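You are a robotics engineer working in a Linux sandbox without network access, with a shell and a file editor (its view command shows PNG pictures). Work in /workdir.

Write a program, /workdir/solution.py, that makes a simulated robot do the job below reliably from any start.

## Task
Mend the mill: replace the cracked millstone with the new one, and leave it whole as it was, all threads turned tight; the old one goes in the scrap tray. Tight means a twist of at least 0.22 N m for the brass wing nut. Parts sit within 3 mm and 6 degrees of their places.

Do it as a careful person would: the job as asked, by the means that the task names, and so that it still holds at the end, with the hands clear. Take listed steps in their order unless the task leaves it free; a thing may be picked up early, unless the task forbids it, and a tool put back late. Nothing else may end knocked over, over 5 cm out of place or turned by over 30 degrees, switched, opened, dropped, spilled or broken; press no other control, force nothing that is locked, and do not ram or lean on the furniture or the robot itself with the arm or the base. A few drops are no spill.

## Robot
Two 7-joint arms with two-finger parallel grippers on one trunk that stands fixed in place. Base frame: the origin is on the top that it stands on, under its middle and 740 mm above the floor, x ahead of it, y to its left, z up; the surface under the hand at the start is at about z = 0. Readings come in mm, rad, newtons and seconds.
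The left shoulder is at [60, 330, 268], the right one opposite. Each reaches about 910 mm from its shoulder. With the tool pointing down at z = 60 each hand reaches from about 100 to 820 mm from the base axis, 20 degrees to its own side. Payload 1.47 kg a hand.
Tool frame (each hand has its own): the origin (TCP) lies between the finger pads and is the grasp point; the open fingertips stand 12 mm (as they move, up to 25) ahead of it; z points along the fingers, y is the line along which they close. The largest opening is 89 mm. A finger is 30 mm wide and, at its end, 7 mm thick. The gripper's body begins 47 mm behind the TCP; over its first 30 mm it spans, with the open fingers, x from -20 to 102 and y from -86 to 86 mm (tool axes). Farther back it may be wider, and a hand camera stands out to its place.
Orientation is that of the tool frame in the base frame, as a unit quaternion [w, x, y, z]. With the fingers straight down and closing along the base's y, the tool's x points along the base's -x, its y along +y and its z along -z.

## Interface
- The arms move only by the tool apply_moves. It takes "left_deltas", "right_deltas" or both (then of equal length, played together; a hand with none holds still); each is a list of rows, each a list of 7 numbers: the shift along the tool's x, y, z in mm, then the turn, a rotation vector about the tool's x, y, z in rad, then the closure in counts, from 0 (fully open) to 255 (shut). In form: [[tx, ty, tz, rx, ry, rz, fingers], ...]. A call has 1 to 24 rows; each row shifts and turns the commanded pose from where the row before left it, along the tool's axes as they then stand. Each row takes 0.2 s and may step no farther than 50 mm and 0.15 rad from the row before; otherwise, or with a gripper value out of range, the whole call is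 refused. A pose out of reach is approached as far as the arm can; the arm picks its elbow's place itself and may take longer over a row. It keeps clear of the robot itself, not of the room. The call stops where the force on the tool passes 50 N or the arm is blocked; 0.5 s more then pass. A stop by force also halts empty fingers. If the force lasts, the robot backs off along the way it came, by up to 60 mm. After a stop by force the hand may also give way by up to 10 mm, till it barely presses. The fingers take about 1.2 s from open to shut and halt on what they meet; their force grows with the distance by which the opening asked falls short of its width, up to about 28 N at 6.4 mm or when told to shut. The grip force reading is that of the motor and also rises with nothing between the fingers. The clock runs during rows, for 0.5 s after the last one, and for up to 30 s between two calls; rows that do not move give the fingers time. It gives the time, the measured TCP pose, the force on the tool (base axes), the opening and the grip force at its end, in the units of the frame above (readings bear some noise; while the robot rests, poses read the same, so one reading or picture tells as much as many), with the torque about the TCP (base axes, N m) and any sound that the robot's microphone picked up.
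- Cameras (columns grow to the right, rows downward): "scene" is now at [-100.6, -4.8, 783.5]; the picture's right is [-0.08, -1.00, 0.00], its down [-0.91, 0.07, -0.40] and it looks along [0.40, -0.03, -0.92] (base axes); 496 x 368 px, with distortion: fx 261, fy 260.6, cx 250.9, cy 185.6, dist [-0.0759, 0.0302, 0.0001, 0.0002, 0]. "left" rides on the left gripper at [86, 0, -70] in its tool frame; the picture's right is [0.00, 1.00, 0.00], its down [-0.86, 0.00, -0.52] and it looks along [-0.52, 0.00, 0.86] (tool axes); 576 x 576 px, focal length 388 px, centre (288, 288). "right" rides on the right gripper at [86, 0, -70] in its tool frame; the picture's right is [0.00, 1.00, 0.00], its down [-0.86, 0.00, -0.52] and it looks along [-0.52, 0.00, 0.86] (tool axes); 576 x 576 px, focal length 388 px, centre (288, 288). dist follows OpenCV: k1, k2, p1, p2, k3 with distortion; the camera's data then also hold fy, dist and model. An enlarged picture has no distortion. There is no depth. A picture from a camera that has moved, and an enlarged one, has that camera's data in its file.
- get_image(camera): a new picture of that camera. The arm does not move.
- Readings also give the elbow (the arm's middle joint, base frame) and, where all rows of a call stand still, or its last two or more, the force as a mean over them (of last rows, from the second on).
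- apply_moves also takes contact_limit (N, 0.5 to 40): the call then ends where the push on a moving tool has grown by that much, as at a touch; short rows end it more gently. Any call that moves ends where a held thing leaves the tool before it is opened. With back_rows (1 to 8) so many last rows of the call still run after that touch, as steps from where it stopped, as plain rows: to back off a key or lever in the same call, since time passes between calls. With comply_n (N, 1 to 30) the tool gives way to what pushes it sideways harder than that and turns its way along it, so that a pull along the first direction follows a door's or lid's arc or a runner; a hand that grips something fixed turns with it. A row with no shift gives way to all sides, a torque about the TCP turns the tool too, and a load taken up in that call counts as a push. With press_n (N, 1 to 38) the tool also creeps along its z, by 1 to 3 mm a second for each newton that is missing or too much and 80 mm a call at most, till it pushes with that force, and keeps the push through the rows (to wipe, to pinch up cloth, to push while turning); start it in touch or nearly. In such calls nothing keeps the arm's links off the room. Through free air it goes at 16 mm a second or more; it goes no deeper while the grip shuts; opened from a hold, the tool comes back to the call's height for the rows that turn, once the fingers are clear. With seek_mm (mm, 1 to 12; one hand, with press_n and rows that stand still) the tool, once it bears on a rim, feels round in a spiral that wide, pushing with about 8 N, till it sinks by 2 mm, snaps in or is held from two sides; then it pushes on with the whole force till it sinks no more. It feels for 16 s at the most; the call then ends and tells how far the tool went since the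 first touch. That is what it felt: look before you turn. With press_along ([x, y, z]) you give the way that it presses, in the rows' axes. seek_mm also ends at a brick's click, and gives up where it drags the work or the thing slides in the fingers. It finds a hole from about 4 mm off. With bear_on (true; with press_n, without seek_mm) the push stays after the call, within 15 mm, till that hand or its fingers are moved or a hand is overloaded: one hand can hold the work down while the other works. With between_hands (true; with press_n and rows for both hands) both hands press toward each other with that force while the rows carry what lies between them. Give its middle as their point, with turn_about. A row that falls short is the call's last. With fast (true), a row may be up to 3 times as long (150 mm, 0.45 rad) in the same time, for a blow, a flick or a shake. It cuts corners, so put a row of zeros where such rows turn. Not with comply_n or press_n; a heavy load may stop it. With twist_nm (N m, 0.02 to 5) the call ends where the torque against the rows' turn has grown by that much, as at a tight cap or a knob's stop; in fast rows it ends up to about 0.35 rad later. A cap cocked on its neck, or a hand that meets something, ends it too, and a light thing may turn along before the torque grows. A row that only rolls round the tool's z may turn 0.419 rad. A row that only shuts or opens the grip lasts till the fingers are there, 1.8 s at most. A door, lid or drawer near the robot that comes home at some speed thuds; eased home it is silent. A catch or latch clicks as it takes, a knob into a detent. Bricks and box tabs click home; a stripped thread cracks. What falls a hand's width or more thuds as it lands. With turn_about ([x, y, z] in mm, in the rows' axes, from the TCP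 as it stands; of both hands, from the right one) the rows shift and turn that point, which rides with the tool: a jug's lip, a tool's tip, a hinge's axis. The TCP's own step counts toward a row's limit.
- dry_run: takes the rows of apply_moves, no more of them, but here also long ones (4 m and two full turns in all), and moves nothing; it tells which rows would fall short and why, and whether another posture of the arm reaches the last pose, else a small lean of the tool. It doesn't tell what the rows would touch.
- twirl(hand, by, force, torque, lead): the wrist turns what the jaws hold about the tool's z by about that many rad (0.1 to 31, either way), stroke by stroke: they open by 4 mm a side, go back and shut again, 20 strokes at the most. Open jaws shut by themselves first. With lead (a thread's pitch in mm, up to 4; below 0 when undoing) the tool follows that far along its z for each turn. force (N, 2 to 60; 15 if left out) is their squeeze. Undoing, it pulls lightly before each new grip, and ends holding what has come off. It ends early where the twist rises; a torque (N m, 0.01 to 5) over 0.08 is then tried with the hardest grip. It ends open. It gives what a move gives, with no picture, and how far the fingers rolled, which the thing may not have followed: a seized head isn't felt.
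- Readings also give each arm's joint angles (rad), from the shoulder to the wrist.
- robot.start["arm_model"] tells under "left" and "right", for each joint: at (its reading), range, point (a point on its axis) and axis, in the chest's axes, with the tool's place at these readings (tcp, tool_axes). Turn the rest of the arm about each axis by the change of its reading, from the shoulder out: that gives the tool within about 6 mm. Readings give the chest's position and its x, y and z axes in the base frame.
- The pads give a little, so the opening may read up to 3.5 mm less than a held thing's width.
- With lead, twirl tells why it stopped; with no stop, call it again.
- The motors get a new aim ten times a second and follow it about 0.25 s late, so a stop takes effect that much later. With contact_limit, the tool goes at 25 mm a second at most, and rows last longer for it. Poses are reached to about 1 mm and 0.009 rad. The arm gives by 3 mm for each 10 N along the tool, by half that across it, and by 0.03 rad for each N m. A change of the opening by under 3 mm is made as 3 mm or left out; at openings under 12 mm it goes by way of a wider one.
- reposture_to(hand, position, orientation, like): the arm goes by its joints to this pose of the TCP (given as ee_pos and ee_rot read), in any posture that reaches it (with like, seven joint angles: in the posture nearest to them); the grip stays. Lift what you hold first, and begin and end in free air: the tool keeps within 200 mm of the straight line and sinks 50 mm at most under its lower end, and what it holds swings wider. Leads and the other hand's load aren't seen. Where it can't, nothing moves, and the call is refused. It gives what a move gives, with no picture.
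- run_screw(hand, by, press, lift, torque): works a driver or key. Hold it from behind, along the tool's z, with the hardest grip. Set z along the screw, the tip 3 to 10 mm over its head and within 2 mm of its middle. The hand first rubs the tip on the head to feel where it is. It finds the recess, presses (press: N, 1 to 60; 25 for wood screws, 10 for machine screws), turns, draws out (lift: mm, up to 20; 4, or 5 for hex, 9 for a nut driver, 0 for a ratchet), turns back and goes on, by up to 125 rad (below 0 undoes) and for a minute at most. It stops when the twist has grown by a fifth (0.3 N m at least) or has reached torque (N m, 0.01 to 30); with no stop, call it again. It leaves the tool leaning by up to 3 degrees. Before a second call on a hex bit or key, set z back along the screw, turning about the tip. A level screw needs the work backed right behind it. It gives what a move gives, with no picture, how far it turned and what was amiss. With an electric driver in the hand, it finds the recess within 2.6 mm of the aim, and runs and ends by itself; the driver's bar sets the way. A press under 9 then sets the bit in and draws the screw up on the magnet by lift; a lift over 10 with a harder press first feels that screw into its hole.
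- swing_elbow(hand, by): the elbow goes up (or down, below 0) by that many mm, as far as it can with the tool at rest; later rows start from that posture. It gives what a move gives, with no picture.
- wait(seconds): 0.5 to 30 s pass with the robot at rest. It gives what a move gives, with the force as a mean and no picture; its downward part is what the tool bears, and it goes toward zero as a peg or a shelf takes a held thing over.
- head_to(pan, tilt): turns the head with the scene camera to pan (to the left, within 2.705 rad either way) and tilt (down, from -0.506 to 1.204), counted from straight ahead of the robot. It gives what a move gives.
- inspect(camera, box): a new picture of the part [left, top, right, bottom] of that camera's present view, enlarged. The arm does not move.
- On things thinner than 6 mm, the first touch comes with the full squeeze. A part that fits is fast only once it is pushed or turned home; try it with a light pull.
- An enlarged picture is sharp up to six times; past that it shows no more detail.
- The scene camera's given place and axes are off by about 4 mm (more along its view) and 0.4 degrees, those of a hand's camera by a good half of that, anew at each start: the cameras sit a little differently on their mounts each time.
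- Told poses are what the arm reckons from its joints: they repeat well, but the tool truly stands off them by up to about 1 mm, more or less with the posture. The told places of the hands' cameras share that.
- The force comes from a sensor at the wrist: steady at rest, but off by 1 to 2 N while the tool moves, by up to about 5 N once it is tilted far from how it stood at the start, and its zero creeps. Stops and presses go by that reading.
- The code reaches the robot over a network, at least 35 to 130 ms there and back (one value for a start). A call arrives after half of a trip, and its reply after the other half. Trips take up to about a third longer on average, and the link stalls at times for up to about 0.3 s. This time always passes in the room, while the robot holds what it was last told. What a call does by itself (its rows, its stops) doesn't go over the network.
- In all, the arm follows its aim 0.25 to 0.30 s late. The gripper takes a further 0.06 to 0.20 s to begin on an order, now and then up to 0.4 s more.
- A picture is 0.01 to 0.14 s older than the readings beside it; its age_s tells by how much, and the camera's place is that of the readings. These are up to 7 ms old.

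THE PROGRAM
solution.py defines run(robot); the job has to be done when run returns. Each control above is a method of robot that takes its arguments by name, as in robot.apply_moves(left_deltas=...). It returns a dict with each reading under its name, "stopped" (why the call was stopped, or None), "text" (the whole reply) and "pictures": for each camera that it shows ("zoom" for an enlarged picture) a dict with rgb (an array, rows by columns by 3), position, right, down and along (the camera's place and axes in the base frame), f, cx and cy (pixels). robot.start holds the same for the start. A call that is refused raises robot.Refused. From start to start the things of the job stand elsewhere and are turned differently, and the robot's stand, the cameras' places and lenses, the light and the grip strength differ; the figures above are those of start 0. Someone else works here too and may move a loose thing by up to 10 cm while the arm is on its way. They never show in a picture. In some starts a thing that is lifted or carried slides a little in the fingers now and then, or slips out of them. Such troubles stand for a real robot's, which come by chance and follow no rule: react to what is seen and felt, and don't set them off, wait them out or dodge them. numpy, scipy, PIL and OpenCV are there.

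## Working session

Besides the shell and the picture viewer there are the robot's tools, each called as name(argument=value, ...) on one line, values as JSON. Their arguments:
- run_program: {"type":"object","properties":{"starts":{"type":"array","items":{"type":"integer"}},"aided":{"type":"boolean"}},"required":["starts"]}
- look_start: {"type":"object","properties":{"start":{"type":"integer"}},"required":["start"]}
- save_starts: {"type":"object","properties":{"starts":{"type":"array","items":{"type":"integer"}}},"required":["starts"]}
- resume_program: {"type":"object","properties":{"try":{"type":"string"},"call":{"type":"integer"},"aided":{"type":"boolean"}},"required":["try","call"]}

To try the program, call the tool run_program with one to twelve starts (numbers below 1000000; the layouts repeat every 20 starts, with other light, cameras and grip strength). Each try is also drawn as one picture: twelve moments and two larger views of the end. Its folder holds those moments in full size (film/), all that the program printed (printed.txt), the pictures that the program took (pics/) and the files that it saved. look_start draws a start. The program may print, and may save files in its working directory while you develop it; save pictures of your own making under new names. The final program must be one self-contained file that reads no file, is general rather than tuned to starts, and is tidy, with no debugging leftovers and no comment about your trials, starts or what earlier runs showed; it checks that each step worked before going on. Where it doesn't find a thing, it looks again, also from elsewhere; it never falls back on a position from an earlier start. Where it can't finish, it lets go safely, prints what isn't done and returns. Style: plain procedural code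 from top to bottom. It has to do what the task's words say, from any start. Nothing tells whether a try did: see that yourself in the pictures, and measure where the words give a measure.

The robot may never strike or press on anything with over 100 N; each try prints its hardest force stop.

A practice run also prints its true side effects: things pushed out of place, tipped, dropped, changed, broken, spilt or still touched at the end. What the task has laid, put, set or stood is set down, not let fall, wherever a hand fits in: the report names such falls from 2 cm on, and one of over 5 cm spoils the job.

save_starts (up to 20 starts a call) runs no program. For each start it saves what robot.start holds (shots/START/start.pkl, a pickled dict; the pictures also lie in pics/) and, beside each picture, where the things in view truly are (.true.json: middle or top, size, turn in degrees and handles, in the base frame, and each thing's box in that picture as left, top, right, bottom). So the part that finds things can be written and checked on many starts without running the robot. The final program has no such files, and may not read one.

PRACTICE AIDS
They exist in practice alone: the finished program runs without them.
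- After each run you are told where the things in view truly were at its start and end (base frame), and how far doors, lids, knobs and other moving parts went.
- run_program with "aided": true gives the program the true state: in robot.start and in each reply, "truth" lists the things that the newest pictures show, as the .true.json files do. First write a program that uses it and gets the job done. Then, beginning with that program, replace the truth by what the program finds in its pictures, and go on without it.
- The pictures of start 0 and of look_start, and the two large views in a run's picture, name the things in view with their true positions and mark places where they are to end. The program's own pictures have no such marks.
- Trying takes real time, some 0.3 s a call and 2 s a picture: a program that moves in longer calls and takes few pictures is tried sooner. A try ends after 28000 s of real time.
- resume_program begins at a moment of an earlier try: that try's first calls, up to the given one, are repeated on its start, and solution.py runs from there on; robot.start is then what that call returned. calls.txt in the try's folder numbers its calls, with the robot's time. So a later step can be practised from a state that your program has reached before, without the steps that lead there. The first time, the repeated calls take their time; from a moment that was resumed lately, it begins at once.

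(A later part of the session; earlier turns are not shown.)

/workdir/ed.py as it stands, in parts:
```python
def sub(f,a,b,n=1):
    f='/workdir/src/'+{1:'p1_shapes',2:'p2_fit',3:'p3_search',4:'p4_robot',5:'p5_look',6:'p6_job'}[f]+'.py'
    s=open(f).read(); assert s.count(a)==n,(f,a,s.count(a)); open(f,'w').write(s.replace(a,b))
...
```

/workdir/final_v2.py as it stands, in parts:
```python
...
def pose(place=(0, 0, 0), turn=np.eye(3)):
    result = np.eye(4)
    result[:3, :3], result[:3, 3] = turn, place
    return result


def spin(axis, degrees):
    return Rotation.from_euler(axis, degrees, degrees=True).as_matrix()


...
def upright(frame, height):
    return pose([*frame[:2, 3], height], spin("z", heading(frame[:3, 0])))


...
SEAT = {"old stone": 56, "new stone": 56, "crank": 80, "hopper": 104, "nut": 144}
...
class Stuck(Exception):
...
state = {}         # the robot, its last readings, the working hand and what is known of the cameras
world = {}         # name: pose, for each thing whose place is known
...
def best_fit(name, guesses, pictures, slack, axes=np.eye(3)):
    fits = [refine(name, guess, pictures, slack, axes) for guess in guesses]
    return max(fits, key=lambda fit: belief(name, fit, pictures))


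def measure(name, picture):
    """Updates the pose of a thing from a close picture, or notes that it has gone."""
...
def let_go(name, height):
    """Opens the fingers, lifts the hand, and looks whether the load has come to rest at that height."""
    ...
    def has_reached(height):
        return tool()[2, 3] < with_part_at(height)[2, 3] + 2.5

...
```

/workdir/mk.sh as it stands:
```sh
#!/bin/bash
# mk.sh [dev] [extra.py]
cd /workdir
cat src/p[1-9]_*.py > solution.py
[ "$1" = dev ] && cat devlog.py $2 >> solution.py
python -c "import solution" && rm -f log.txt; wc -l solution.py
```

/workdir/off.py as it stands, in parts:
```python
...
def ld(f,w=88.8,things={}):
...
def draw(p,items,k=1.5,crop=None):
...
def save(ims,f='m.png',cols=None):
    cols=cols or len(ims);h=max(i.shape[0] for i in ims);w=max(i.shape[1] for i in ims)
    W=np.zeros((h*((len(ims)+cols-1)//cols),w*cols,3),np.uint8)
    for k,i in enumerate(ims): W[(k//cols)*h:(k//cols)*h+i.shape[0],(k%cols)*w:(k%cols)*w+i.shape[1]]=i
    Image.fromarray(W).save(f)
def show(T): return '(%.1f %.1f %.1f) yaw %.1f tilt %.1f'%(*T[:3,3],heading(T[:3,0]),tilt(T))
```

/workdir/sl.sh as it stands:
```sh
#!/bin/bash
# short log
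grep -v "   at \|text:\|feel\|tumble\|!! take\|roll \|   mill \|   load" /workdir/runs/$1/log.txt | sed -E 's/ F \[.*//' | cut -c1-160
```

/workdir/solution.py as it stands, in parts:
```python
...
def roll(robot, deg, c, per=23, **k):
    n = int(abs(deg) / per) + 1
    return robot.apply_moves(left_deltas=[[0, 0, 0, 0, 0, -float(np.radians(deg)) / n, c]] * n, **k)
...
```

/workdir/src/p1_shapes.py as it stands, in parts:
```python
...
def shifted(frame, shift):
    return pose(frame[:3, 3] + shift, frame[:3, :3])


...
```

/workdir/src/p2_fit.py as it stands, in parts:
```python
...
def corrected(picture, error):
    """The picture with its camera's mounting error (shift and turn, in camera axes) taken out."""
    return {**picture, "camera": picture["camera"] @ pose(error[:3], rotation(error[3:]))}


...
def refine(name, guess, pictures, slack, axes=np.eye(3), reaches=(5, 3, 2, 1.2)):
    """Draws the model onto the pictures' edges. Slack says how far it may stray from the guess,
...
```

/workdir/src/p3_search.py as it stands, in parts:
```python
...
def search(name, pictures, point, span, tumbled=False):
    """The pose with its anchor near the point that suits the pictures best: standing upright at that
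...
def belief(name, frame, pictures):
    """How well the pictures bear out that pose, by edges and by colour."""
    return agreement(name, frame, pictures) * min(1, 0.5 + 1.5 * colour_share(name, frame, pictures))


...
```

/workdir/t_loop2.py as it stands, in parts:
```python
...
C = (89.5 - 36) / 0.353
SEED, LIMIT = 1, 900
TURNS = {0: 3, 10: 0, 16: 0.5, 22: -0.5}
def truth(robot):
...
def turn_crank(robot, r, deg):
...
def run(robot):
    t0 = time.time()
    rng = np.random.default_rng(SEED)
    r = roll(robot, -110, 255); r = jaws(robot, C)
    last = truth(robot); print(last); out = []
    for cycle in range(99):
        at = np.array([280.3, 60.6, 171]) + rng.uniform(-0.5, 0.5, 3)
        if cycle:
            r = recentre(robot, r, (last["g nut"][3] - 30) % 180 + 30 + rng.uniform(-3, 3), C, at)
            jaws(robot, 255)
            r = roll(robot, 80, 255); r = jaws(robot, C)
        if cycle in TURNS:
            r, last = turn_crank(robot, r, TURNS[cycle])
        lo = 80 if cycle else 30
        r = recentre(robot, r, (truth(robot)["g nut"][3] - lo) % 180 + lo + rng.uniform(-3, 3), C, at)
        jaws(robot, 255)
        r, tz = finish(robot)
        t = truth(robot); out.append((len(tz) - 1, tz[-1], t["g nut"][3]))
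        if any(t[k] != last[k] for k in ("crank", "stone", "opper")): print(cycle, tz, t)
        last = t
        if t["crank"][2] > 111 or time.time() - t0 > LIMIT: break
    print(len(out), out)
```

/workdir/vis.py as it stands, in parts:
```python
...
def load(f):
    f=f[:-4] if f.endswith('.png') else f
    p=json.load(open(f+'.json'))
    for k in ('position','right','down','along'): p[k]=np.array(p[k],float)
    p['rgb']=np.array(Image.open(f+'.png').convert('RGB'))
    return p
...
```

```bash
cd /workdir && python - <<'E'
s=open('t_loop2.py').read()
s=s.replace("SEED, LIMIT = 1, 900\nTURNS = {0: 3, 10: 0, 16: 0.5, 22: -0.5}","SEED, LIMIT = 1, 560\nTURNS = {0: (3, -1.0), 3: (-1.4,)}")
s=s.replace("""        if cycle in TURNS:
            r, last = turn_crank(robot, r, TURNS[cycle])""","""        for deg in TURNS.get(cycle, ()):
            r, last = turn_crank(robot, r, deg)""")
open('t_loop2.py','w').write(s)
E
cp t_loop2.py solution.py
```

```text
(no output)
```

resume_program(try="048_start108", call=298, aided=true)

```text
start 108: the program ran to its end; ended at 678 s after 160 calls; force stops 0; side effects: none; picture: runs/056_start108/film.png
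truly, at the start (base frame, mm): new millstone middle [217.0, -140.0, 24.0], turned -99.0 degrees; mill crank middle [280.0, 55.0, 109.0], turned -90.0 degrees; mill hopper middle [280.0, 60.0, 124.0], turned -90.0 degrees; brass wing nut middle [280.0, 60.0, 155.0], turned -90.0 degrees; cracked millstone middle [280.0, 60.0, 80.0], turned -90.0 degrees; scrap tray top [250.0, 270.0, 4.0], turned -90.0 degrees; corn mill leaflet middle [524.0, -51.0, 133.0], turned -79.0 degrees; scrap tray middle [250.0, 270.0, 11.0], turned -90.0 degrees; canning jar middle [650.0, 460.0, 84.0], turned -76.0 degrees
truly, at the end (base frame, mm): new millstone middle [280.0, 60.0, 80.0], turned -90.0 degrees; mill crank middle [281.0, 55.0, 109.0], turned -85.0 degrees; mill hopper middle [281.0, 60.0, 124.0], turned -90.0 degrees; brass wing nut middle [280.0, 60.0, 155.0], turned -114.0 degrees; cracked millstone middle [250.0, 270.0, 28.0], turned -90.0 degrees; scrap tray top [250.0, 270.0, 4.0], turned -90.0 degrees; scrap tray middle [250.0, 270.0, 11.0], turned -90.0 degrees; corn mill leaflet middle [524.0, -51.0, 133.0], turned -79.0 degrees
{'crank': (280, 55, 109, -90), 'g nut': (280, 60, 156, -73), 'opper': (281, 60, 124, -90), 'stone': (280, 60, 80, -90)}
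turned 3 {'crank': (281, 55, 109, -88), 'g nut': (280, 60, 156, -73), 'opper': (281, 60, 124, -90), 'stone': (280, 60, 80, -90)}
turned -1.0 {'crank': (280, 55, 109, -90), 'g nut': (280, 60, 156, -73), 'opper': (281, 60, 124, -90), 'stone': (280, 60, 80, -90)}
turned -1.4 {'crank': (280, 55, 109, -91), 'g nut': (280, 60, 156, -61), 'opper': (281, 60, 124, -90), 'stone': (280, 60, 80, -90)}
4 [-0.21, -0.11, -0.08, 0.04, 0.36, 0.45] {'crank': (281, 55, 109, -85), 'g nut': (280, 60, 155, -120), 'opper': (281, 60, 124, -90), 'stone': (280, 60, 80, -90)}
6 [(4, 0.4, -118), (5, 0.58, -120), (5, 0.37, -119), (6, 0.42, -122), (5, 0.45, -120), (3, 0.37, -114)]
```

```bash
cd /workdir && ./mk.sh; python - <<'E'
import glob,re
import numpy as np
rel=[]
for d in sorted(glob.glob('runs/0[2-4]*_start*')):
    try: L=open(d+'/log.txt').read().split('\n')
    except: continue
    k=[i for i,l in enumerate(L) if 'LETGO crank' in l and 'conv crank' in L[i-1] and re.search(r' (79|80|81)\.\d\) yaw',L[i-1]) and 'true yaw' in L[i-1]]
    if not k: continue
    k=k[-1]
    g=lambda l:(float(re.search(r'\) yaw (\S+)',l)[1]),int(re.search(r'true yaw (\S+)',l)[1]))
    st=[g(l) for l in L[:k] if 'conv new stone' in l and 'true yaw' in l]
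    if not st: continue
    c=g(L[k-1]);s=st[-1]
    ce=[g(l) for l in L[k:] if 'conv crank' in l and 'true yaw' in l];se=[g(l) for l in L[k:] if 'conv new stone' in l and 'true yaw' in l]
    w=lambda a:(a+30)%60-30
    rel.append((w(c[1]-s[1]),w(s[1]),c[1]))
    print(d[5:],'stone',s,'crank',c,'rel true',w(c[1]-s[1]),'rel seen %.1f'%w(c[0]-s[0]),'end',ce[-1:] ,se[-1:])
rel=np.array(rel);print(rel.mean(0),rel.std(0),len(rel))
E
```

```text
1481 solution.py
024_start13 stone (-59.5, 0) crank (1.8, 1) rel true 1 rel seen 1.3 end [(2.0, 1)] [(-59.3, 0)]
024_start3 stone (-0.8, -61) crank (-0.2, 0) rel true 1 rel seen 0.6 end [(-0.1, 0)] [(-0.7, -61)]
024_start4 stone (-61.7, 58) crank (-3.2, -3) rel true -1 rel seen -1.5 end [(-3.1, -3)] [(-61.4, 58)]
024_start5 stone (60.7, 61) crank (-1.5, -1) rel true -2 rel seen -2.2 end [(-1.5, -1)] [(61.5, 61)]
024_start6 stone (120.3, 121) crank (-0.1, 0) rel true -1 rel seen -0.4 end [(-0.2, 0)] [(120.5, 121)]
024_start7 stone (-1.0, 120) crank (-1.9, -2) rel true -2 rel seen -0.9 end [(-1.8, -2)] [(-0.5, 120)]
026_start1 stone (59.4, 60) crank (0.5, 0) rel true 0 rel seen 1.1 end [(0.7, 0)] [(59.6, 60)]
026_start10 stone (60.3, 240) crank (-0.3, 0) rel true 0 rel seen -0.6 end [(-0.2, 0)] [(60.5, 240)]
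026_start11 stone (60.6, 240) crank (1.8, 2) rel true 2 rel seen 1.2 end [(1.9, 2)] [(60.8, 240)]
026_start12 stone (-120.5, -60) crank (0.0, 0) rel true 0 rel seen 0.5 end [(0.1, 0)] [(-120.2, -60)]
026_start15 stone (-1.4, 179) crank (-1.3, -1) rel true 0 rel seen 0.1 end [(-1.0, -1)] [(-2.1, 179)]
026_start18 stone (-61.4, 119) crank (-1.3, -1) rel true 0 rel seen 0.1 end [(-1.2, -1)] [(-61.7, 119)]
026_start8 stone (-1.4, -2) crank (-1.7, -2) rel true 0 rel seen -0.3 end [(-1.7, -2)] [(-1.3, -1)]
026_start9 stone (-0.9, 60) crank (-0.5, 0) rel true 0 rel seen 0.4 end [(-0.4, 0)] [(-0.5, 60)]
032_start14 stone (-0.7, 60) crank (-0.2, 0) rel true 0 rel seen 0.5 end [(-0.2, 0)] [(-0.5, 60)]
032_start16 stone (-0.6, 60) crank (-0.7, 0) rel true 0 rel seen -0.1 end [(-0.5, 0)] [(-0.4, 60)]
032_start17 stone (120.8, -59) crank (2.5, 3) rel true 2 rel seen 1.7 end [(2.6, 3)] [(121.0, -59)]
032_start19 stone (119.9, -60) crank (-0.4, -1) rel true -1 rel seen -0.3 end [(-0.3, -1)] [(120.3, -60)]
032_start28 stone (-60.0, -60) crank (0.6, 0) rel true 0 rel seen 0.6 end [(0.8, 0)] [(-60.0, -60)]
032_start38 stone (-60.8, 119) crank (-0.6, 0) rel true 1 rel seen 0.2 end [(-0.4, 0)] [(-60.4, 119)]
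034_start64 stone (-60.5, 60) crank (-0.9, -1) rel true -1 rel seen -0.4 end [(-0.8, -1)] [(-60.5, 60)]
036_start44 stone (-0.2, 120) crank (-0.4, 0) rel true 0 rel seen -0.2 end [] []
048_start103 stone (59.3, 0) crank (-1.1, -1) rel true -1 rel seen -0.4 end [(-1.8, -1)] [(59.4, 0)]
048_start104 stone (-59.7, 60) crank (1.4, 2) rel true 2 rel seen 1.1 end [(1.4, 2)] [(-60.1, 60)]
048_start106 stone (119.7, 120) crank (-0.9, -1) rel true -1 rel seen -0.6 end [(-0.8, -1)] [(119.8, 120)]
048_start107 stone (-1.8, 119) crank (-0.7, 0) rel true 1 rel seen 1.1 end [(-0.5, 0)] [(-1.3, 119)]
048_start108 stone (-0.3, 0) crank (0.1, 0) rel true 0 rel seen 0.4 end [(-0.8, 3)] []
048_start112 stone (119.6, 119) crank (-0.1, 0) rel true 1 rel seen 0.3 end [(0.3, 0)] [(119.2, 119)]
048_start113 stone (-59.8, 1) crank (-1.1, -1) rel true -2 rel seen -1.3 end [(-1.1, -1)] [(-59.7, 1)]
048_start116 stone (61.1, 120) crank (1.5, 1) rel true 1 rel seen 0.4 end [(1.8, 1)] [(61.5, 120)]
048_start117 stone (58.4, 239) crank (-1.6, -2) rel true -1 rel seen 0.0 end [(-1.5, -2)] [(58.9, 239)]
048_start118 stone (-60.8, 119) crank (-0.7, -1) rel true 0 rel seen 0.1 end [(-0.5, -1)] [(-60.3, 119)]
048_start119 stone (119.0, -60) crank (0.1, 0) rel true 0 rel seen 1.1 end [(0.2, 0)] [(119.2, -60)]
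048_start84 stone (-60.9, 59) crank (-0.7, 0) rel true 1 rel seen 0.2 end [(-0.6, 0)] [(-61.3, 59)]
[ 0.         -0.26470588 -0.26470588] [1.05718828 0.73998504 1.1709429 ] 34
```

```bash
cd /workdir && cat ed.py && python - <<'E'
from ed import sub
sub(5,'''        fit = best_fit(name, [guess, upright(guess, SEAT[name])], [picture], [2, 2, 1, 0.5, 0.5, 5])
''','''        guesses = [pose([*world["mill"][:2, 3], height], guess[:3, :3]) for height in (guess[2, 3], SEAT[name])]
        fit = best_fit(name, guesses, [picture], [0.7, 0.7, 1.5, 0.5, 0.5, 5])
''')
sub(5,'''    state["places"]["new stone"] = world["old stone"].copy()
''','''    state["places"]["new stone"] = world["old stone"] @ pose(turn=spin("z", -CRANK_SET / 2))
''')
sub(1,'''PITCH = 1.25
''','''PITCH = 1.25
CRANK_SET = 3    # the crank is left turned by this much on the boss, about half way through its play
''')
sub(6,'''        if has_reached(bottom + 1):
            return let_go(name, bottom)
''','''        if has_reached(bottom + 1):
            if name == "crank":
                roll(CRANK_SET)
            return let_go(name, bottom)
''')
E
./mk.sh; diff solution.py final_v2.py; ./mk.sh dev
```

```text
def sub(f,a,b,n=1):
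    f='/workdir/src/'+{1:'p1_shapes',2:'p2_fit',3:'p3_search',4:'p4_robot',5:'p5_look',6:'p6_job'}[f]+'.py'
    s=open(f).read(); assert s.count(a)==n,(f,a,s.count(a)); open(f,'w').write(s.replace(a,b))
def cut(f,a,b,new):
    f='/workdir/src/'+{1:'p1_shapes',2:'p2_fit',3:'p3_search',4:'p4_robot',5:'p5_look',6:'p6_job'}[f]+'.py'
    s=open(f).read(); i=s.index(a); j=s.index(b,i) if b else len(s); open(f,'w').write(s[:i]+new+s[j:])
1485 solution.py
171d170
< CRANK_SET = 3    # the crank is left turned by this much on the boss, about half way through its play
907,908c906
<         guesses = [pose([*world["mill"][:2, 3], height], guess[:3, :3]) for height in (guess[2, 3], SEAT[name])]
<         fit = best_fit(name, guesses, [picture], [0.7, 0.7, 1.5, 0.5, 0.5, 5])
---
>         fit = best_fit(name, [guess, upright(guess, SEAT[name])], [picture], [2, 2, 1, 0.5, 0.5, 5])
1050c1048
<     state["places"]["new stone"] = world["old stone"] @ pose(turn=spin("z", -CRANK_SET / 2))
---
>     state["places"]["new stone"] = world["old stone"].copy()
1349,1350d1346
<             if name == "crank":
<                 roll(CRANK_SET)
1592 solution.py
```

run_program(starts=[108,84,103,88], aided=true)

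```text
start 108: the program ran to its end; ended at 531 s after 322 calls; force stops 0; side effects: none; picture: runs/057_start108/film.png
truly, at the start (base frame, mm): new millstone middle [217.0, -140.0, 24.0], turned -99.0 degrees; mill crank middle [280.0, 55.0, 109.0], turned -90.0 degrees; mill hopper middle [280.0, 60.0, 124.0], turned -90.0 degrees; brass wing nut middle [280.0, 60.0, 155.0], turned -90.0 degrees; cracked millstone middle [280.0, 60.0, 80.0], turned -90.0 degrees; scrap tray top [250.0, 270.0, 4.0], turned -90.0 degrees; corn mill leaflet middle [524.0, -51.0, 133.0], turned -79.0 degrees; scrap tray middle [250.0, 270.0, 11.0], turned -90.0 degrees; canning jar middle [650.0, 460.0, 84.0], turned -76.0 degrees
truly, at the end (base frame, mm): new millstone middle [280.0, 60.0, 80.0], turned -91.0 degrees; mill crank middle [281.0, 54.0, 109.0], turned -88.0 degrees; mill hopper middle [280.0, 60.0, 124.0], turned -90.0 degrees; brass wing nut middle [280.0, 60.0, 155.0], turned -110.0 degrees; cracked millstone middle [251.0, 270.0, 28.0], turned -90.0 degrees; scrap tray top [250.0, 270.0, 4.0], turned -90.0 degrees; canning jar middle [470.0, 660.0, 63.0], turned -104.0 degrees; canning jar middle [650.0, 460.0, 84.0], turned -76.0 degrees; canning jar middle [610.0, 580.0, 63.0], turned -90.0 degrees
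The mill is mended and the cracked stone is in the scrap tray.
real 1138 cpu 23

start 84: the program ran to its end; ended at 525 s after 324 calls; force stops 0; side effects: none; picture: runs/057_start84/film.png
truly, at the start (base frame, mm): new millstone middle [120.0, -153.0, 24.0], turned 51.0 degrees; mill crank middle [330.0, 55.0, 109.0], turned -90.0 degrees; mill hopper middle [330.0, 60.0, 124.0], turned -90.0 degrees; brass wing nut middle [330.0, 60.0, 155.0], turned -90.0 degrees; cracked millstone middle [330.0, 60.0, 80.0], turned -90.0 degrees; scrap tray top [300.0, 270.0, 4.0], turned -90.0 degrees; scrap tray middle [300.0, 270.0, 11.0], turned -90.0 degrees
truly, at the end (base frame, mm): new millstone middle [330.0, 60.0, 80.0], turned -31.0 degrees; mill crank middle [330.0, 54.0, 109.0], turned -88.0 degrees; mill hopper middle [330.0, 60.0, 124.0], turned -90.0 degrees; brass wing nut middle [330.0, 60.0, 155.0], turned -118.0 degrees; cracked millstone middle [301.0, 271.0, 28.0], turned -90.0 degrees; scrap tray top [300.0, 270.0, 4.0], turned -90.0 degrees; canning jar middle [520.0, 660.0, 63.0], turned -104.0 degrees
The mill is mended and the cracked stone is in the scrap tray.
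real 1144 cpu 26

start 103: the program ran to its end; ended at 529 s after 322 calls; force stops 0; side effects: none; picture: runs/057_start103/film.png
truly, at the start (base frame, mm): new millstone middle [435.0, -110.0, 24.0], turned -159.0 degrees; mill crank middle [330.0, 55.0, 109.0], turned -90.0 degrees; mill hopper middle [330.0, 60.0, 124.0], turned -90.0 degrees; brass wing nut middle [330.0, 60.0, 155.0], turned -90.0 degrees; cracked millstone middle [330.0, 60.0, 80.0], turned -90.0 degrees; scrap tray top [300.0, 270.0, 4.0], turned -90.0 degrees; scrap tray middle [300.0, 270.0, 11.0], turned -90.0 degrees
truly, at the end (base frame, mm): new millstone middle [330.0, 60.0, 80.0], turned -92.0 degrees; mill crank middle [330.0, 54.0, 109.0], turned -89.0 degrees; mill hopper middle [330.0, 59.0, 124.0], turned -90.0 degrees; brass wing nut middle [330.0, 60.0, 155.0], turned -121.0 degrees; cracked millstone middle [299.0, 272.0, 28.0], turned -91.0 degrees; scrap tray top [300.0, 270.0, 4.0], turned -90.0 degrees; canning jar middle [520.0, 660.0, 63.0], turned -104.0 degrees; corn mill leaflet middle [637.0, -221.0, 133.0], turned -91.0 degrees
The mill is mended and the cracked stone is in the scrap tray.
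real 1137 cpu 28

start 88: the program ran to its end; ended at 648 s after 378 calls; force stops 0; side effects: none; picture: runs/057_start88/film.png
truly, at the start (base frame, mm): new millstone middle [217.0, -140.0, 24.0], turned -99.0 degrees; mill crank middle [280.0, 55.0, 109.0], turned -90.0 degrees; mill hopper middle [280.0, 60.0, 124.0], turned -90.0 degrees; brass wing nut middle [280.0, 60.0, 155.0], turned -90.0 degrees; cracked millstone middle [280.0, 60.0, 80.0], turned -90.0 degrees; scrap tray top [250.0, 270.0, 4.0], turned -90.0 degrees; corn mill leaflet middle [524.0, -51.0, 133.0], turned -79.0 degrees; scrap tray middle [250.0, 270.0, 11.0], turned -90.0 degrees; canning jar middle [650.0, 460.0, 84.0], turned -76.0 degrees
truly, at the end (base frame, mm): new millstone middle [280.0, 60.0, 80.0], turned -91.0 degrees; mill crank middle [280.0, 54.0, 109.0], turned -89.0 degrees; mill hopper middle [279.0, 60.0, 124.0], turned -89.0 degrees; brass wing nut middle [280.0, 60.0, 155.0], turned 63.0 degrees; cracked millstone middle [249.0, 269.0, 28.0], turned -90.0 degrees; scrap tray top [250.0, 270.0, 4.0], turned -90.0 degrees; canning jar middle [470.0, 660.0, 63.0], turned -104.0 degrees; canning jar middle [650.0, 460.0, 84.0], turned -76.0 degrees; canning jar middle [610.0, 580.0, 63.0], turned -90.0 degrees
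Trying again: the nut is not yet as it should be.
Trying again: the nut had fallen and had to be stood up first.
The mill is mended and the cracked stone is in the scrap tray.
real 1281 cpu 39
```

```bash
cd /workdir; ./sl.sh 057_start88 | grep -n "nut" | head -50; for s in 108 84 103 88; do echo == $s; grep -B8 "LETGO crank" runs/057_start$s/log.txt | tail -9 | cut -c1-170; done
```

```text
6:   39 #29    conv nut 4 (278.6 59.0 144.0) yaw 1.1 tilt 0.0 a 0.63 k 0.45 True err [-1.4 -1.   0.5] true yaw 0 tilt 0
8:   47 #32    conv nut 1 (279.0 59.3 143.4) yaw 1.5 tilt 0.2 a 0.59 k 0.33 True err [-1.  -0.7 -0.1] true yaw 0 tilt 0
9:   51 #35    conv nut 1 (279.1 59.6 143.7) yaw 1.2 tilt 0.1 a 0.76 k 0.49 True err [-0.9 -0.4  0.2] true yaw 0 tilt 0
10:   54 #37    closed nut tool (280.0 59.4 170.5) yaw -268.9 wr -42 w 16.6
11:   62 #42    closed nut tool (278.8 58.4 171.9) yaw 57.9 wr -73 w 15.9
12:   72 #47    closed nut tool (279.1 58.0 171.6) yaw 56.7 wr -74 w 15.9
13:   81 #52    closed nut tool (279.6 59.4 172.3) yaw 56.1 wr -75 w 15.9
14:   91 #57    closed nut tool (279.3 59.1 173.3) yaw 55.9 wr -76 w 15.9
15:  100 #62    closed nut tool (279.2 58.5 174.5) yaw 57.1 wr -74 w 15.9
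16:  110 #67    closed nut tool (279.1 58.4 174.6) yaw 56.3 wr -75 w 15.9
17:  120 #72    closed nut tool (279.0 59.0 175.8) yaw 56.3 wr -75 w 15.9
18:  129 #77    closed nut tool (279.6 59.1 175.5) yaw 57.0 wr -75 w 15.9
19:  139 #82    closed nut tool (279.5 59.0 176.9) yaw 56.3 wr -76 w 15.9
20:  148 #87    closed nut tool (279.2 58.6 176.4) yaw 56.9 wr -75 w 15.9
21:  159 #93    closed nut tool (279.4 58.6 177.4) yaw 56.5 wr -75 w 15.9
22:  170 #99    closed nut tool (279.3 58.9 178.4) yaw 56.7 wr -75 w 15.9
23:  175 #102 TAKEN nut left
25:  185 #106    conv nut 1 (408.2 318.1 54.0) yaw 121.7 tilt 1.3 a 0.78 k 0.69 True err [-1.6 -1.9 -1.5] true yaw 122 tilt 0
26:  192 #111    conv nut 1 (410.3 320.6 0.0) yaw 121.5 tilt 0.0 a 0.69 k 0.69 True err [-0.7 -0.4 -0.5] true yaw 121 tilt 0
27:  192 #111 LETGO nut
76:  356 #212    conv nut 1 (410.2 320.5 0.0) yaw 121.9 tilt 0.0 a 0.70 k 0.67 True err [-0.8 -0.5 -0.5] true yaw 121 tilt 0
77:  360 #215    conv nut 1 (410.3 320.6 0.0) yaw 121.0 tilt 0.0 a 0.70 k 0.75 True err [-0.7 -0.4 -0.5] true yaw 121 tilt 0
78:  363 #217    closed nut tool (410.8 320.3 28.1) yaw -148.9 wr 29 w 16.6
79:  365 #218 TAKEN nut left
81:  372 #222    conv nut 1 (278.9 60.3 167.0) yaw -4.6 tilt 4.3 a 0.46 k 0.76 True err [ 1.3  3.  -6.6] true yaw 2 tilt 0
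82:  381 #230    conv nut 1 (279.4 58.6 142.2) yaw 1.6 tilt 0.1 a 0.27 k 0.48 False err [ 0.4 13.6 -4.3] true yaw 2 tilt 81
83:  381 #230 LETGO nut
85:  399 #244 EXAMINE nut [317.7  78.2   8.2] True (277.5 55.0 155.0) yaw -8.1 tilt 80.7 err [-3.  -1.3 -1.1] true yaw 2 tilt 81
88:  418 #248    conv nut 1 (279.1 55.2 154.9) yaw -8.9 tilt 80.9 a 0.50 k 0.74 True err [-1.6 -1.  -1.3] true yaw 2 tilt 81
89:  422 #251    conv nut 1 (279.1 53.3 155.6) yaw -7.3 tilt 80.8 a 0.68 k 0.66 True err [-1.2 -2.9 -0.5] true yaw -7 tilt 81
90:  425 #253    closed nut tool (278.8 50.6 167.7) yaw 82.9 wr -32 w 16.6
91:  427 #254 TAKEN nut left
93:  439 #258    conv nut 1 (410.4 320.0 207.8) yaw -1.9 tilt 3.7 a 0.54 k 0.52 True err [ 0.1  0.4 -0.7] true yaw 3 tilt 0
94:  447 #263    conv nut 1 (407.5 322.8 0.0) yaw 8.0 tilt 0.0 a 0.65 k 0.67 True err [-1.5  1.8 -0.5] true yaw 7 tilt 0
95:  447 #263 LETGO nut
98:  455 #268    conv nut 1 (408.1 321.4 0.0) yaw 8.2 tilt 0.0 a 0.63 k 0.70 True err [-0.9  0.4 -0.5] true yaw 7 tilt 0
99:  459 #271    conv nut 1 (407.9 321.2 0.0) yaw 8.9 tilt 0.0 a 0.71 k 0.80 True err [-1.1  0.2 -0.5] true yaw 7 tilt 0
100:  462 #273    closed nut tool (406.9 321.3 27.1) yaw -261.1 wr -89 w 16.6
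101:  463 #274 TAKEN nut left
103:  471 #278    conv nut 1 (277.5 57.9 172.6) yaw -179.9 tilt 1.5 a 0.72 k 0.85 True err [-1.5 -1.4  0.1] true yaw 179 tilt 0
104:  480 #286    conv nut 1 (278.7 59.4 151.7) yaw -179.5 tilt 0.5 a 0.64 k 0.51 True err [-1.4 -0.6  0.2] true yaw 180 tilt 0
105:  480 #286 LETGO nut
107:  487 #290    conv nut 1 (278.7 59.0 151.9) yaw -178.6 tilt 0.5 a 0.64 k 0.54 True err [-1.4 -1.   0.4] true yaw 180 tilt 0
108:  491 #293    conv nut 1 (279.2 59.2 151.4) yaw -178.4 tilt 0.1 a 0.74 k 0.62 True err [-0.8 -0.8 -0.1] true yaw 180 tilt 0
109:  494 #295    closed nut tool (280.3 59.2 177.7) yaw -268.3 wr -34 w 16.6
110:  504 #300    closed nut tool (278.6 59.0 178.1) yaw -149.7 wr 79 w 16.6
111:  514 #305    closed nut tool (278.6 58.9 178.1) yaw -144.3 wr 83 w 16.6
112:  524 #310    closed nut tool (279.4 59.2 176.1) yaw -142.8 wr 85 w 16.6
113:  535 #315    closed nut tool (279.0 59.1 176.2) yaw -142.2 wr 86 w 16.6
114:  545 #320    closed nut tool (279.2 59.3 176.4) yaw -143.2 wr 84 w 16.6
== 108
  302 #182    at [-0.3  0.9 -0.3] tool (279.3 61.1 138.0) yaw -241.5 wr -8 w 42.1 F [-0.7, 0.4, -1.8] Tz 0.00 j [ 1.  -0.3 -0.1  2.6 -0.1  0.8]
  303 #183    at [ 0.1 -0.6  0.3] tool (279.7 59.6 134.6) yaw -241.5 wr -8 w 42.1 F [-0.2, 0.4, -1.9] Tz 0.00 j [ 1.  -0.3 -0.1  2.6 -0.1  0.8]
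  304 #184    at [-0.2  0.6 -0. ] tool (279.4 60.8 131.8) yaw -241.7 wr -8 w 42.1 F [0.4, 0.4, -1.8] Tz -0.01 j [ 1.  -0.3 -0.1  2.6 -0.1  0.8]
  306 #185    feel [279.6  60.2 122.3] 4  tool (280.2 60.4 122.5) yaw -241.8 wr -9 w 42.1 F [-0.1, 0.3, -1.8] Tz -0.01 j [ 1.  -0.2 -0.1  2.6 -0.   0.8]
  307 #186    feel [280.2  60.4 116.5] 12  tool (280.0 60.5 116.5) yaw -241.8 wr -9 w 42.1 F [-0.2, 0.3, -1.7] Tz -0.01 j [ 1.  -0.2 -0.1  2.6 -0.   0.7]
  308 #187    roll 3 False tool (280.2 60.4 117.1) yaw -238.9 wr -6 w 42.1 F [-0.2, 0.1, -1.9] Tz 0.00 j [ 1.  -0.2 -0.1  2.6 -0.   0.7]
  311 #189    at [-0.1 -0.4  0.2] tool (280.1 59.9 186.3) yaw -238.9 wr -5 w 69.7 F [0.0, 0.4, -0.3] Tz 0.00 j [ 1.  -0.4 -0.1  2.5 -0.1  1. ]
  311 #190    conv crank 1 (281.3 60.7 79.9) yaw 1.4 tilt 0.9 a 0.65 k 0.62 True err [-0.   1.3 -0.1] true yaw 2 tilt 0
  311 #190 LETGO crank
== 84
  300 #183    at [-0.5  0.6 -0.2] tool (329.2 60.5 137.9) yaw -241.6 wr -24 w 42.1 F [0.0, 0.0, -1.7] Tz -0.03 j [ 0.1 -0.2  0.7  2.5  0.2  0.8]
  301 #184    at [ 0.2 -0.3 -0.5] tool (329.9 59.6 133.6) yaw -241.6 wr -24 w 42.1 F [0.1, -0.2, -1.7] Tz -0.03 j [ 0.1 -0.2  0.7  2.5  0.2  0.8]
  302 #185    at [-0.  -0.2  0.2] tool (329.7 59.7 131.8) yaw -241.6 wr -24 w 42.1 F [0.0, -0.1, -1.6] Tz -0.02 j [ 0.1 -0.2  0.7  2.5  0.2  0.8]
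  303 #186    feel [329.7  59.9 122.1] 4  tool (329.9 59.8 122.6) yaw -241.6 wr -23 w 42.1 F [-0.2, 0.2, -1.6] Tz -0.02 j [ 0.1 -0.2  0.7  2.5  0.1  0.8]
  304 #187    feel [329.9  59.8 116.5] 12  tool (330.1 59.7 116.5) yaw -241.6 wr -22 w 42.1 F [0.0, -0.2, -1.6] Tz -0.02 j [ 0.1 -0.1  0.7  2.5  0.1  0.7]
  305 #188    roll 3 False tool (330.0 59.7 116.5) yaw -238.8 wr -19 w 42.1 F [-0.3, 0.0, -1.7] Tz -0.02 j [ 0.1 -0.1  0.7  2.5  0.1  0.7]
  308 #190    at [-0.2  0.2  0.2] tool (329.8 60.0 186.6) yaw -238.8 wr -24 w 69.5 F [-0.2, 0.1, 0.0] Tz -0.03 j [ 0.1 -0.3  0.7  2.4  0.2  1. ]
  308 #191    conv crank 1 (331.5 60.2 80.4) yaw 2.1 tilt 1.3 a 0.65 k 0.62 True err [1.2 0.6 0.3] true yaw 2 tilt 0
  308 #191 LETGO crank
== 103
  301 #180    at [-0.4  0.1  0.8] tool (330.0 58.6 139.9) yaw -242.3 wr -20 w 41.9 F [0.1, 0.0, -2.2] Tz 0.01 j [ 0.5 -0.2  0.3  2.5  0.1  0.8]
  302 #181    at [ 0.  -0.1 -0.3] tool (330.4 58.4 134.8) yaw -242.3 wr -20 w 41.9 F [0.2, 0.1, -2.2] Tz 0.01 j [ 0.5 -0.2  0.3  2.5  0.1  0.8]
  303 #182    at [-0.4 -0.   0.6] tool (330.0 58.5 133.2) yaw -242.3 wr -20 w 41.9 F [0.0, 0.2, -2.1] Tz 0.00 j [ 0.5 -0.2  0.3  2.5  0.1  0.8]
  305 #183    feel [330.4  58.5 123.1] 4  tool (330.8 59.3 122.0) yaw -242.0 wr -20 w 41.9 F [0.1, 0.0, -2.3] Tz 0.02 j [ 0.5 -0.1  0.3  2.5  0.1  0.8]
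  306 #184    feel [330.8  59.3 116.5] 12  tool (331.1 58.9 117.4) yaw -242.0 wr -20 w 41.9 F [0.1, 0.3, -2.0] Tz 0.01 j [ 0.5 -0.1  0.3  2.5  0.1  0.7]
  307 #185    roll 3 False tool (331.0 58.7 116.8) yaw -238.8 wr -16 w 41.9 F [-0.4, -0.1, -1.8] Tz 0.00 j [ 0.5 -0.1  0.3  2.5  0.1  0.7]
  310 #187    at [0.  0.5 0.2] tool (331.0 59.2 187.0) yaw -238.8 wr -18 w 69.6 F [0.2, 0.2, -0.1] Tz 0.01 j [ 0.5 -0.3  0.3  2.4  0.1  1. ]
  310 #188    conv crank 1 (330.3 58.8 79.9) yaw 0.9 tilt 1.4 a 0.61 k 0.61 True err [-0.3 -0.8 -0.2] true yaw 1 tilt 0
  310 #188 LETGO crank
== 88
  308 #180    at [-0.4  0.2  0. ] tool (279.3 59.7 138.6) yaw -241.8 wr -7 w 42.2 F [0.2, -0.1, -1.7] Tz 0.01 j [ 1.1 -0.3 -0.2  2.6 -0.1  0.8]
  309 #181    at [ 0.2 -0.1  0.1] tool (279.9 59.4 134.7) yaw -242.3 wr -8 w 42.2 F [0.2, 0.2, -1.9] Tz 0.01 j [ 1.1 -0.3 -0.2  2.6 -0.1  0.8]
  310 #182    at [ 0.2 -0.4  0.1] tool (279.9 59.1 132.2) yaw -242.3 wr -8 w 42.2 F [0.2, -0.1, -2.0] Tz 0.01 j [ 1.1 -0.3 -0.2  2.6 -0.1  0.8]
  312 #183    feel [279.7  59.5 122.6] 4  tool (279.5 60.0 122.4) yaw -242.3 wr -8 w 42.2 F [0.0, -0.1, -1.6] Tz 0.02 j [ 1.1 -0.2 -0.2  2.6 -0.1  0.8]
  313 #184    feel [279.5  60.  116.5] 12  tool (279.6 59.4 116.6) yaw -242.3 wr -8 w 42.2 F [0.3, -0.1, -1.9] Tz 0.01 j [ 1.1 -0.2 -0.2  2.6 -0.1  0.7]
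  314 #185    roll 3 False tool (279.6 59.8 116.8) yaw -239.1 wr -5 w 42.2 F [0.1, -0.3, -2.1] Tz 0.01 j [ 1.1 -0.2 -0.2  2.6 -0.1  0.7]
  317 #187    at [-0.1  0.   0.1] tool (279.6 59.6 186.6) yaw -239.2 wr -5 w 69.6 F [0.0, 0.0, -0.1] Tz 0.01 j [ 1.1 -0.4 -0.2  2.5 -0.1  1. ]
  317 #188    conv crank 1 (278.6 59.3 80.2) yaw 0.9 tilt 1.0 a 0.64 k 0.57 True err [-1.8 -0.2  0.2] true yaw 1 tilt 0
  317 #188 LETGO crank
```

View /workdir/runs/057_start88/film.png

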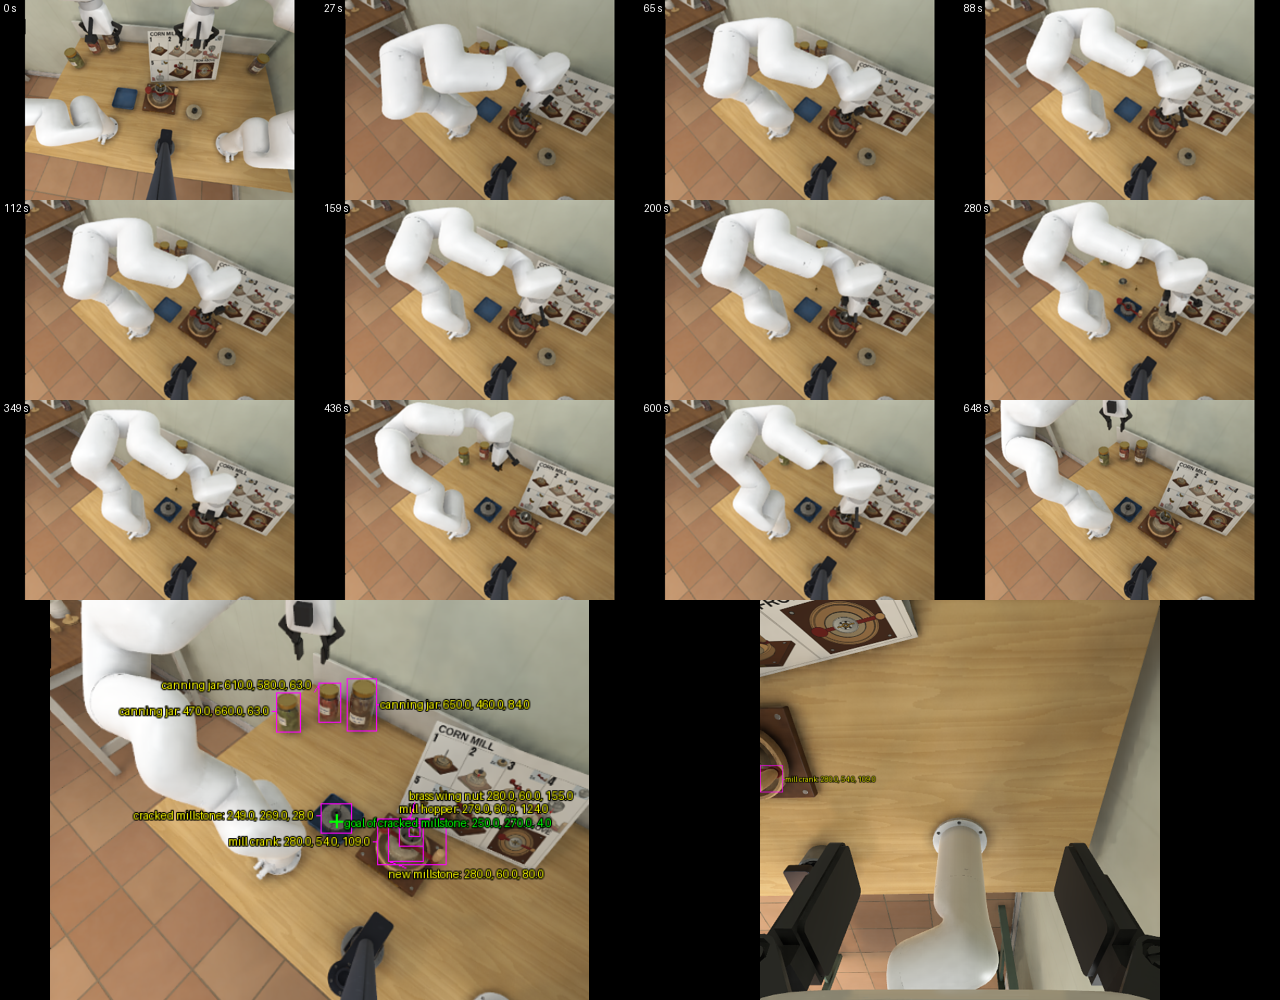

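```bash
cd /workdir && grep -n "#21[5-9]\|#22[0-9]\|#230" runs/057_start88/log.txt | cut -c1-200; cat > t28.py <<'E'
from off import *
import re,sys
d='runs/057_start88';n0,n=218,222
C=[l.split() for l in open(d+'/calls.txt') if l[0].isdigit()]
F=[f for f in sorted(glob.glob(d+'/pics/*_left.png')+glob.glob(d+'/pics/*_right.png')) if '/000_' not in f]
_,st,W,ls,H=pickle.load(open(d+'/snap_%03d.pkl'%n0,'rb'))
k=sum(1 for c in C if int(c[0])<=n and c[3]=='get_image')
p=ld(F[k-1],16.6,W);T=p['tool'];W['nut']=T@H['nut']
p=corrected(ld(F[k-1],16.6,W),st['camera error']['left'])
print(F[k-1],show(W['nut']),H['nut'][:3,3])
ims=[draw(p,{},4,(W['nut'][:3,3],250)),draw(p,{'nut':W['nut']},4,(W['nut'][:3,3],250))]
for sag in (0,5,10):
    f=refine('nut',shifted(W['nut'],[0,0,-sag]),[p],[2,.5,2,5,5,12],T[:3,:3])
    print(sag,show(f),belief('nut',f,[p]));ims.append(draw(p,{'nut':f},4,(W['nut'][:3,3],250)))
save(ims,cols=3)
E
python t28.py
```

```text
175:  360 #215    conv nut 1 (410.3 320.6 0.0) yaw 121.0 tilt 0.0 a 0.70 k 0.75 True err [-0.7 -0.4 -0.5] true yaw 121 tilt 0
176:  361 #216    feel [410.3 320.6  27. ] 7  tool (410.8 320.3 28.1) yaw -148.8 wr 29 w 40.0 F [0.2, 0.1, 0.0] Tz 0.00 j [ 0.5  0.1 -0.5  2.7  0.1  0.4]
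177:  363 #217    closed nut tool (410.8 320.3 28.1) yaw -148.9 wr 29 w 16.6 F [0.2, -0.1, 0.0] Tz 0.01 j [ 0.5  0.1 -0.5  2.7  0.1  0.4]
178:  365 #218    at [-0.3  0.2 -0.8] tool (410.5 320.5 57.3) yaw -148.9 wr 35 w 16.6 F [0.1, -0.1, -0.7] Tz 0.00 j [ 0.5 -0.1 -0.5  2.7 -0.1  0.5]
179:  365 #218 TAKEN nut left
180:  365 #219    best [278.5  59.  202.1] yaw -269 wrist_at -38 lean -0 tilt 180 
181:  372 #221    at [-0.1 -0.1 -0.6] tool (278.4 58.9 201.5) yaw -268.5 wr -30 w 16.6 F [0.0, 0.0, 0.0] Tz 0.01 j [ 1.2 -0.4 -0.3  2.5 -0.2  1. ]
182:  372 #222    mill (278.8 59.3 0.0) yaw 0.4 tilt 0.0
183:  372 #222    conv nut 1 (278.9 60.3 167.0) yaw -4.6 tilt 4.3 a 0.46 k 0.76 True err [ 1.3  3.  -6.6] true yaw 2 tilt 0
184:  372 #222    load nut [-1.3 -0.3 34.6] 4.8 -83.9
185:  373 #223    at [ 0.3 -0.5  0.8] tool (277.6 55.0 205.1) yaw -263.1 wr -21 w 16.6 F [-0.3, 0.2, -0.4] Tz 0.00 j [ 1.2 -0.4 -0.3  2.5 -0.2  1.1]
186:  374 #224    at [-0.2 -0.  -0. ] tool (277.1 55.5 200.3) yaw -263.2 wr -21 w 16.6 F [0.0, 0.0, -0.3] Tz 0.00 j [ 1.2 -0.4 -0.3  2.5 -0.2  1.1]
187:  375 #225    at [-0.4  0.2 -0. ] tool (276.9 55.7 197.8) yaw -262.6 wr -21 w 16.6 F [0.1, -0.2, -0.1] Tz 0.01 j [ 1.2 -0.4 -0.3  2.5 -0.2  1.1]
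188:  377 #226    feel [277.3  55.5 188.3] 4  tool (278.6 55.2 189.0) yaw -263.1 wr -21 w 16.6 F [0.7, -0.6, 1.6] Tz 0.00 j [ 1.2 -0.3 -0.3  2.5 -0.2  1. ]
189:  378 #227    feel [278.6  55.2 184.3] 4 hit tool (278.2 55.7 188.5) yaw -263.1 wr -21 w 16.6 F [-0.1, -0.2, -0.4] Tz 0.00 j [ 1.2 -0.3 -0.3  2.5 -0.2  1. ]
190:  381 #229    at [-0.5  0.6  0.7] tool (277.7 56.2 259.3) yaw -263.1 wr -22 w 44.8 F [0.0, 0.0, -0.3] Tz 0.00 j [ 1.2 -0.4 -0.2  2.3 -0.2  1.3]
191:  381 #230    conv nut 1 (279.4 58.6 142.2) yaw 1.6 tilt 0.1 a 0.27 k 0.48 False err [ 0.4 13.6 -4.3] true yaw 2 tilt 81
192:  381 #230 LETGO nut
runs/057_start88/pics/261_left.png (277.6 59.4 171.9) yaw 1.5 tilt 0.3 [-0.06 -0.43 28.1 ]
0 (277.4 58.6 172.6) yaw 2.4 tilt 0.4 0.6979804380080167
5 (277.5 61.8 166.1) yaw 1.8 tilt 4.4 0.4671956525929426
10 (277.6 57.7 164.1) yaw 2.4 tilt 3.1 0.405783328878943
```

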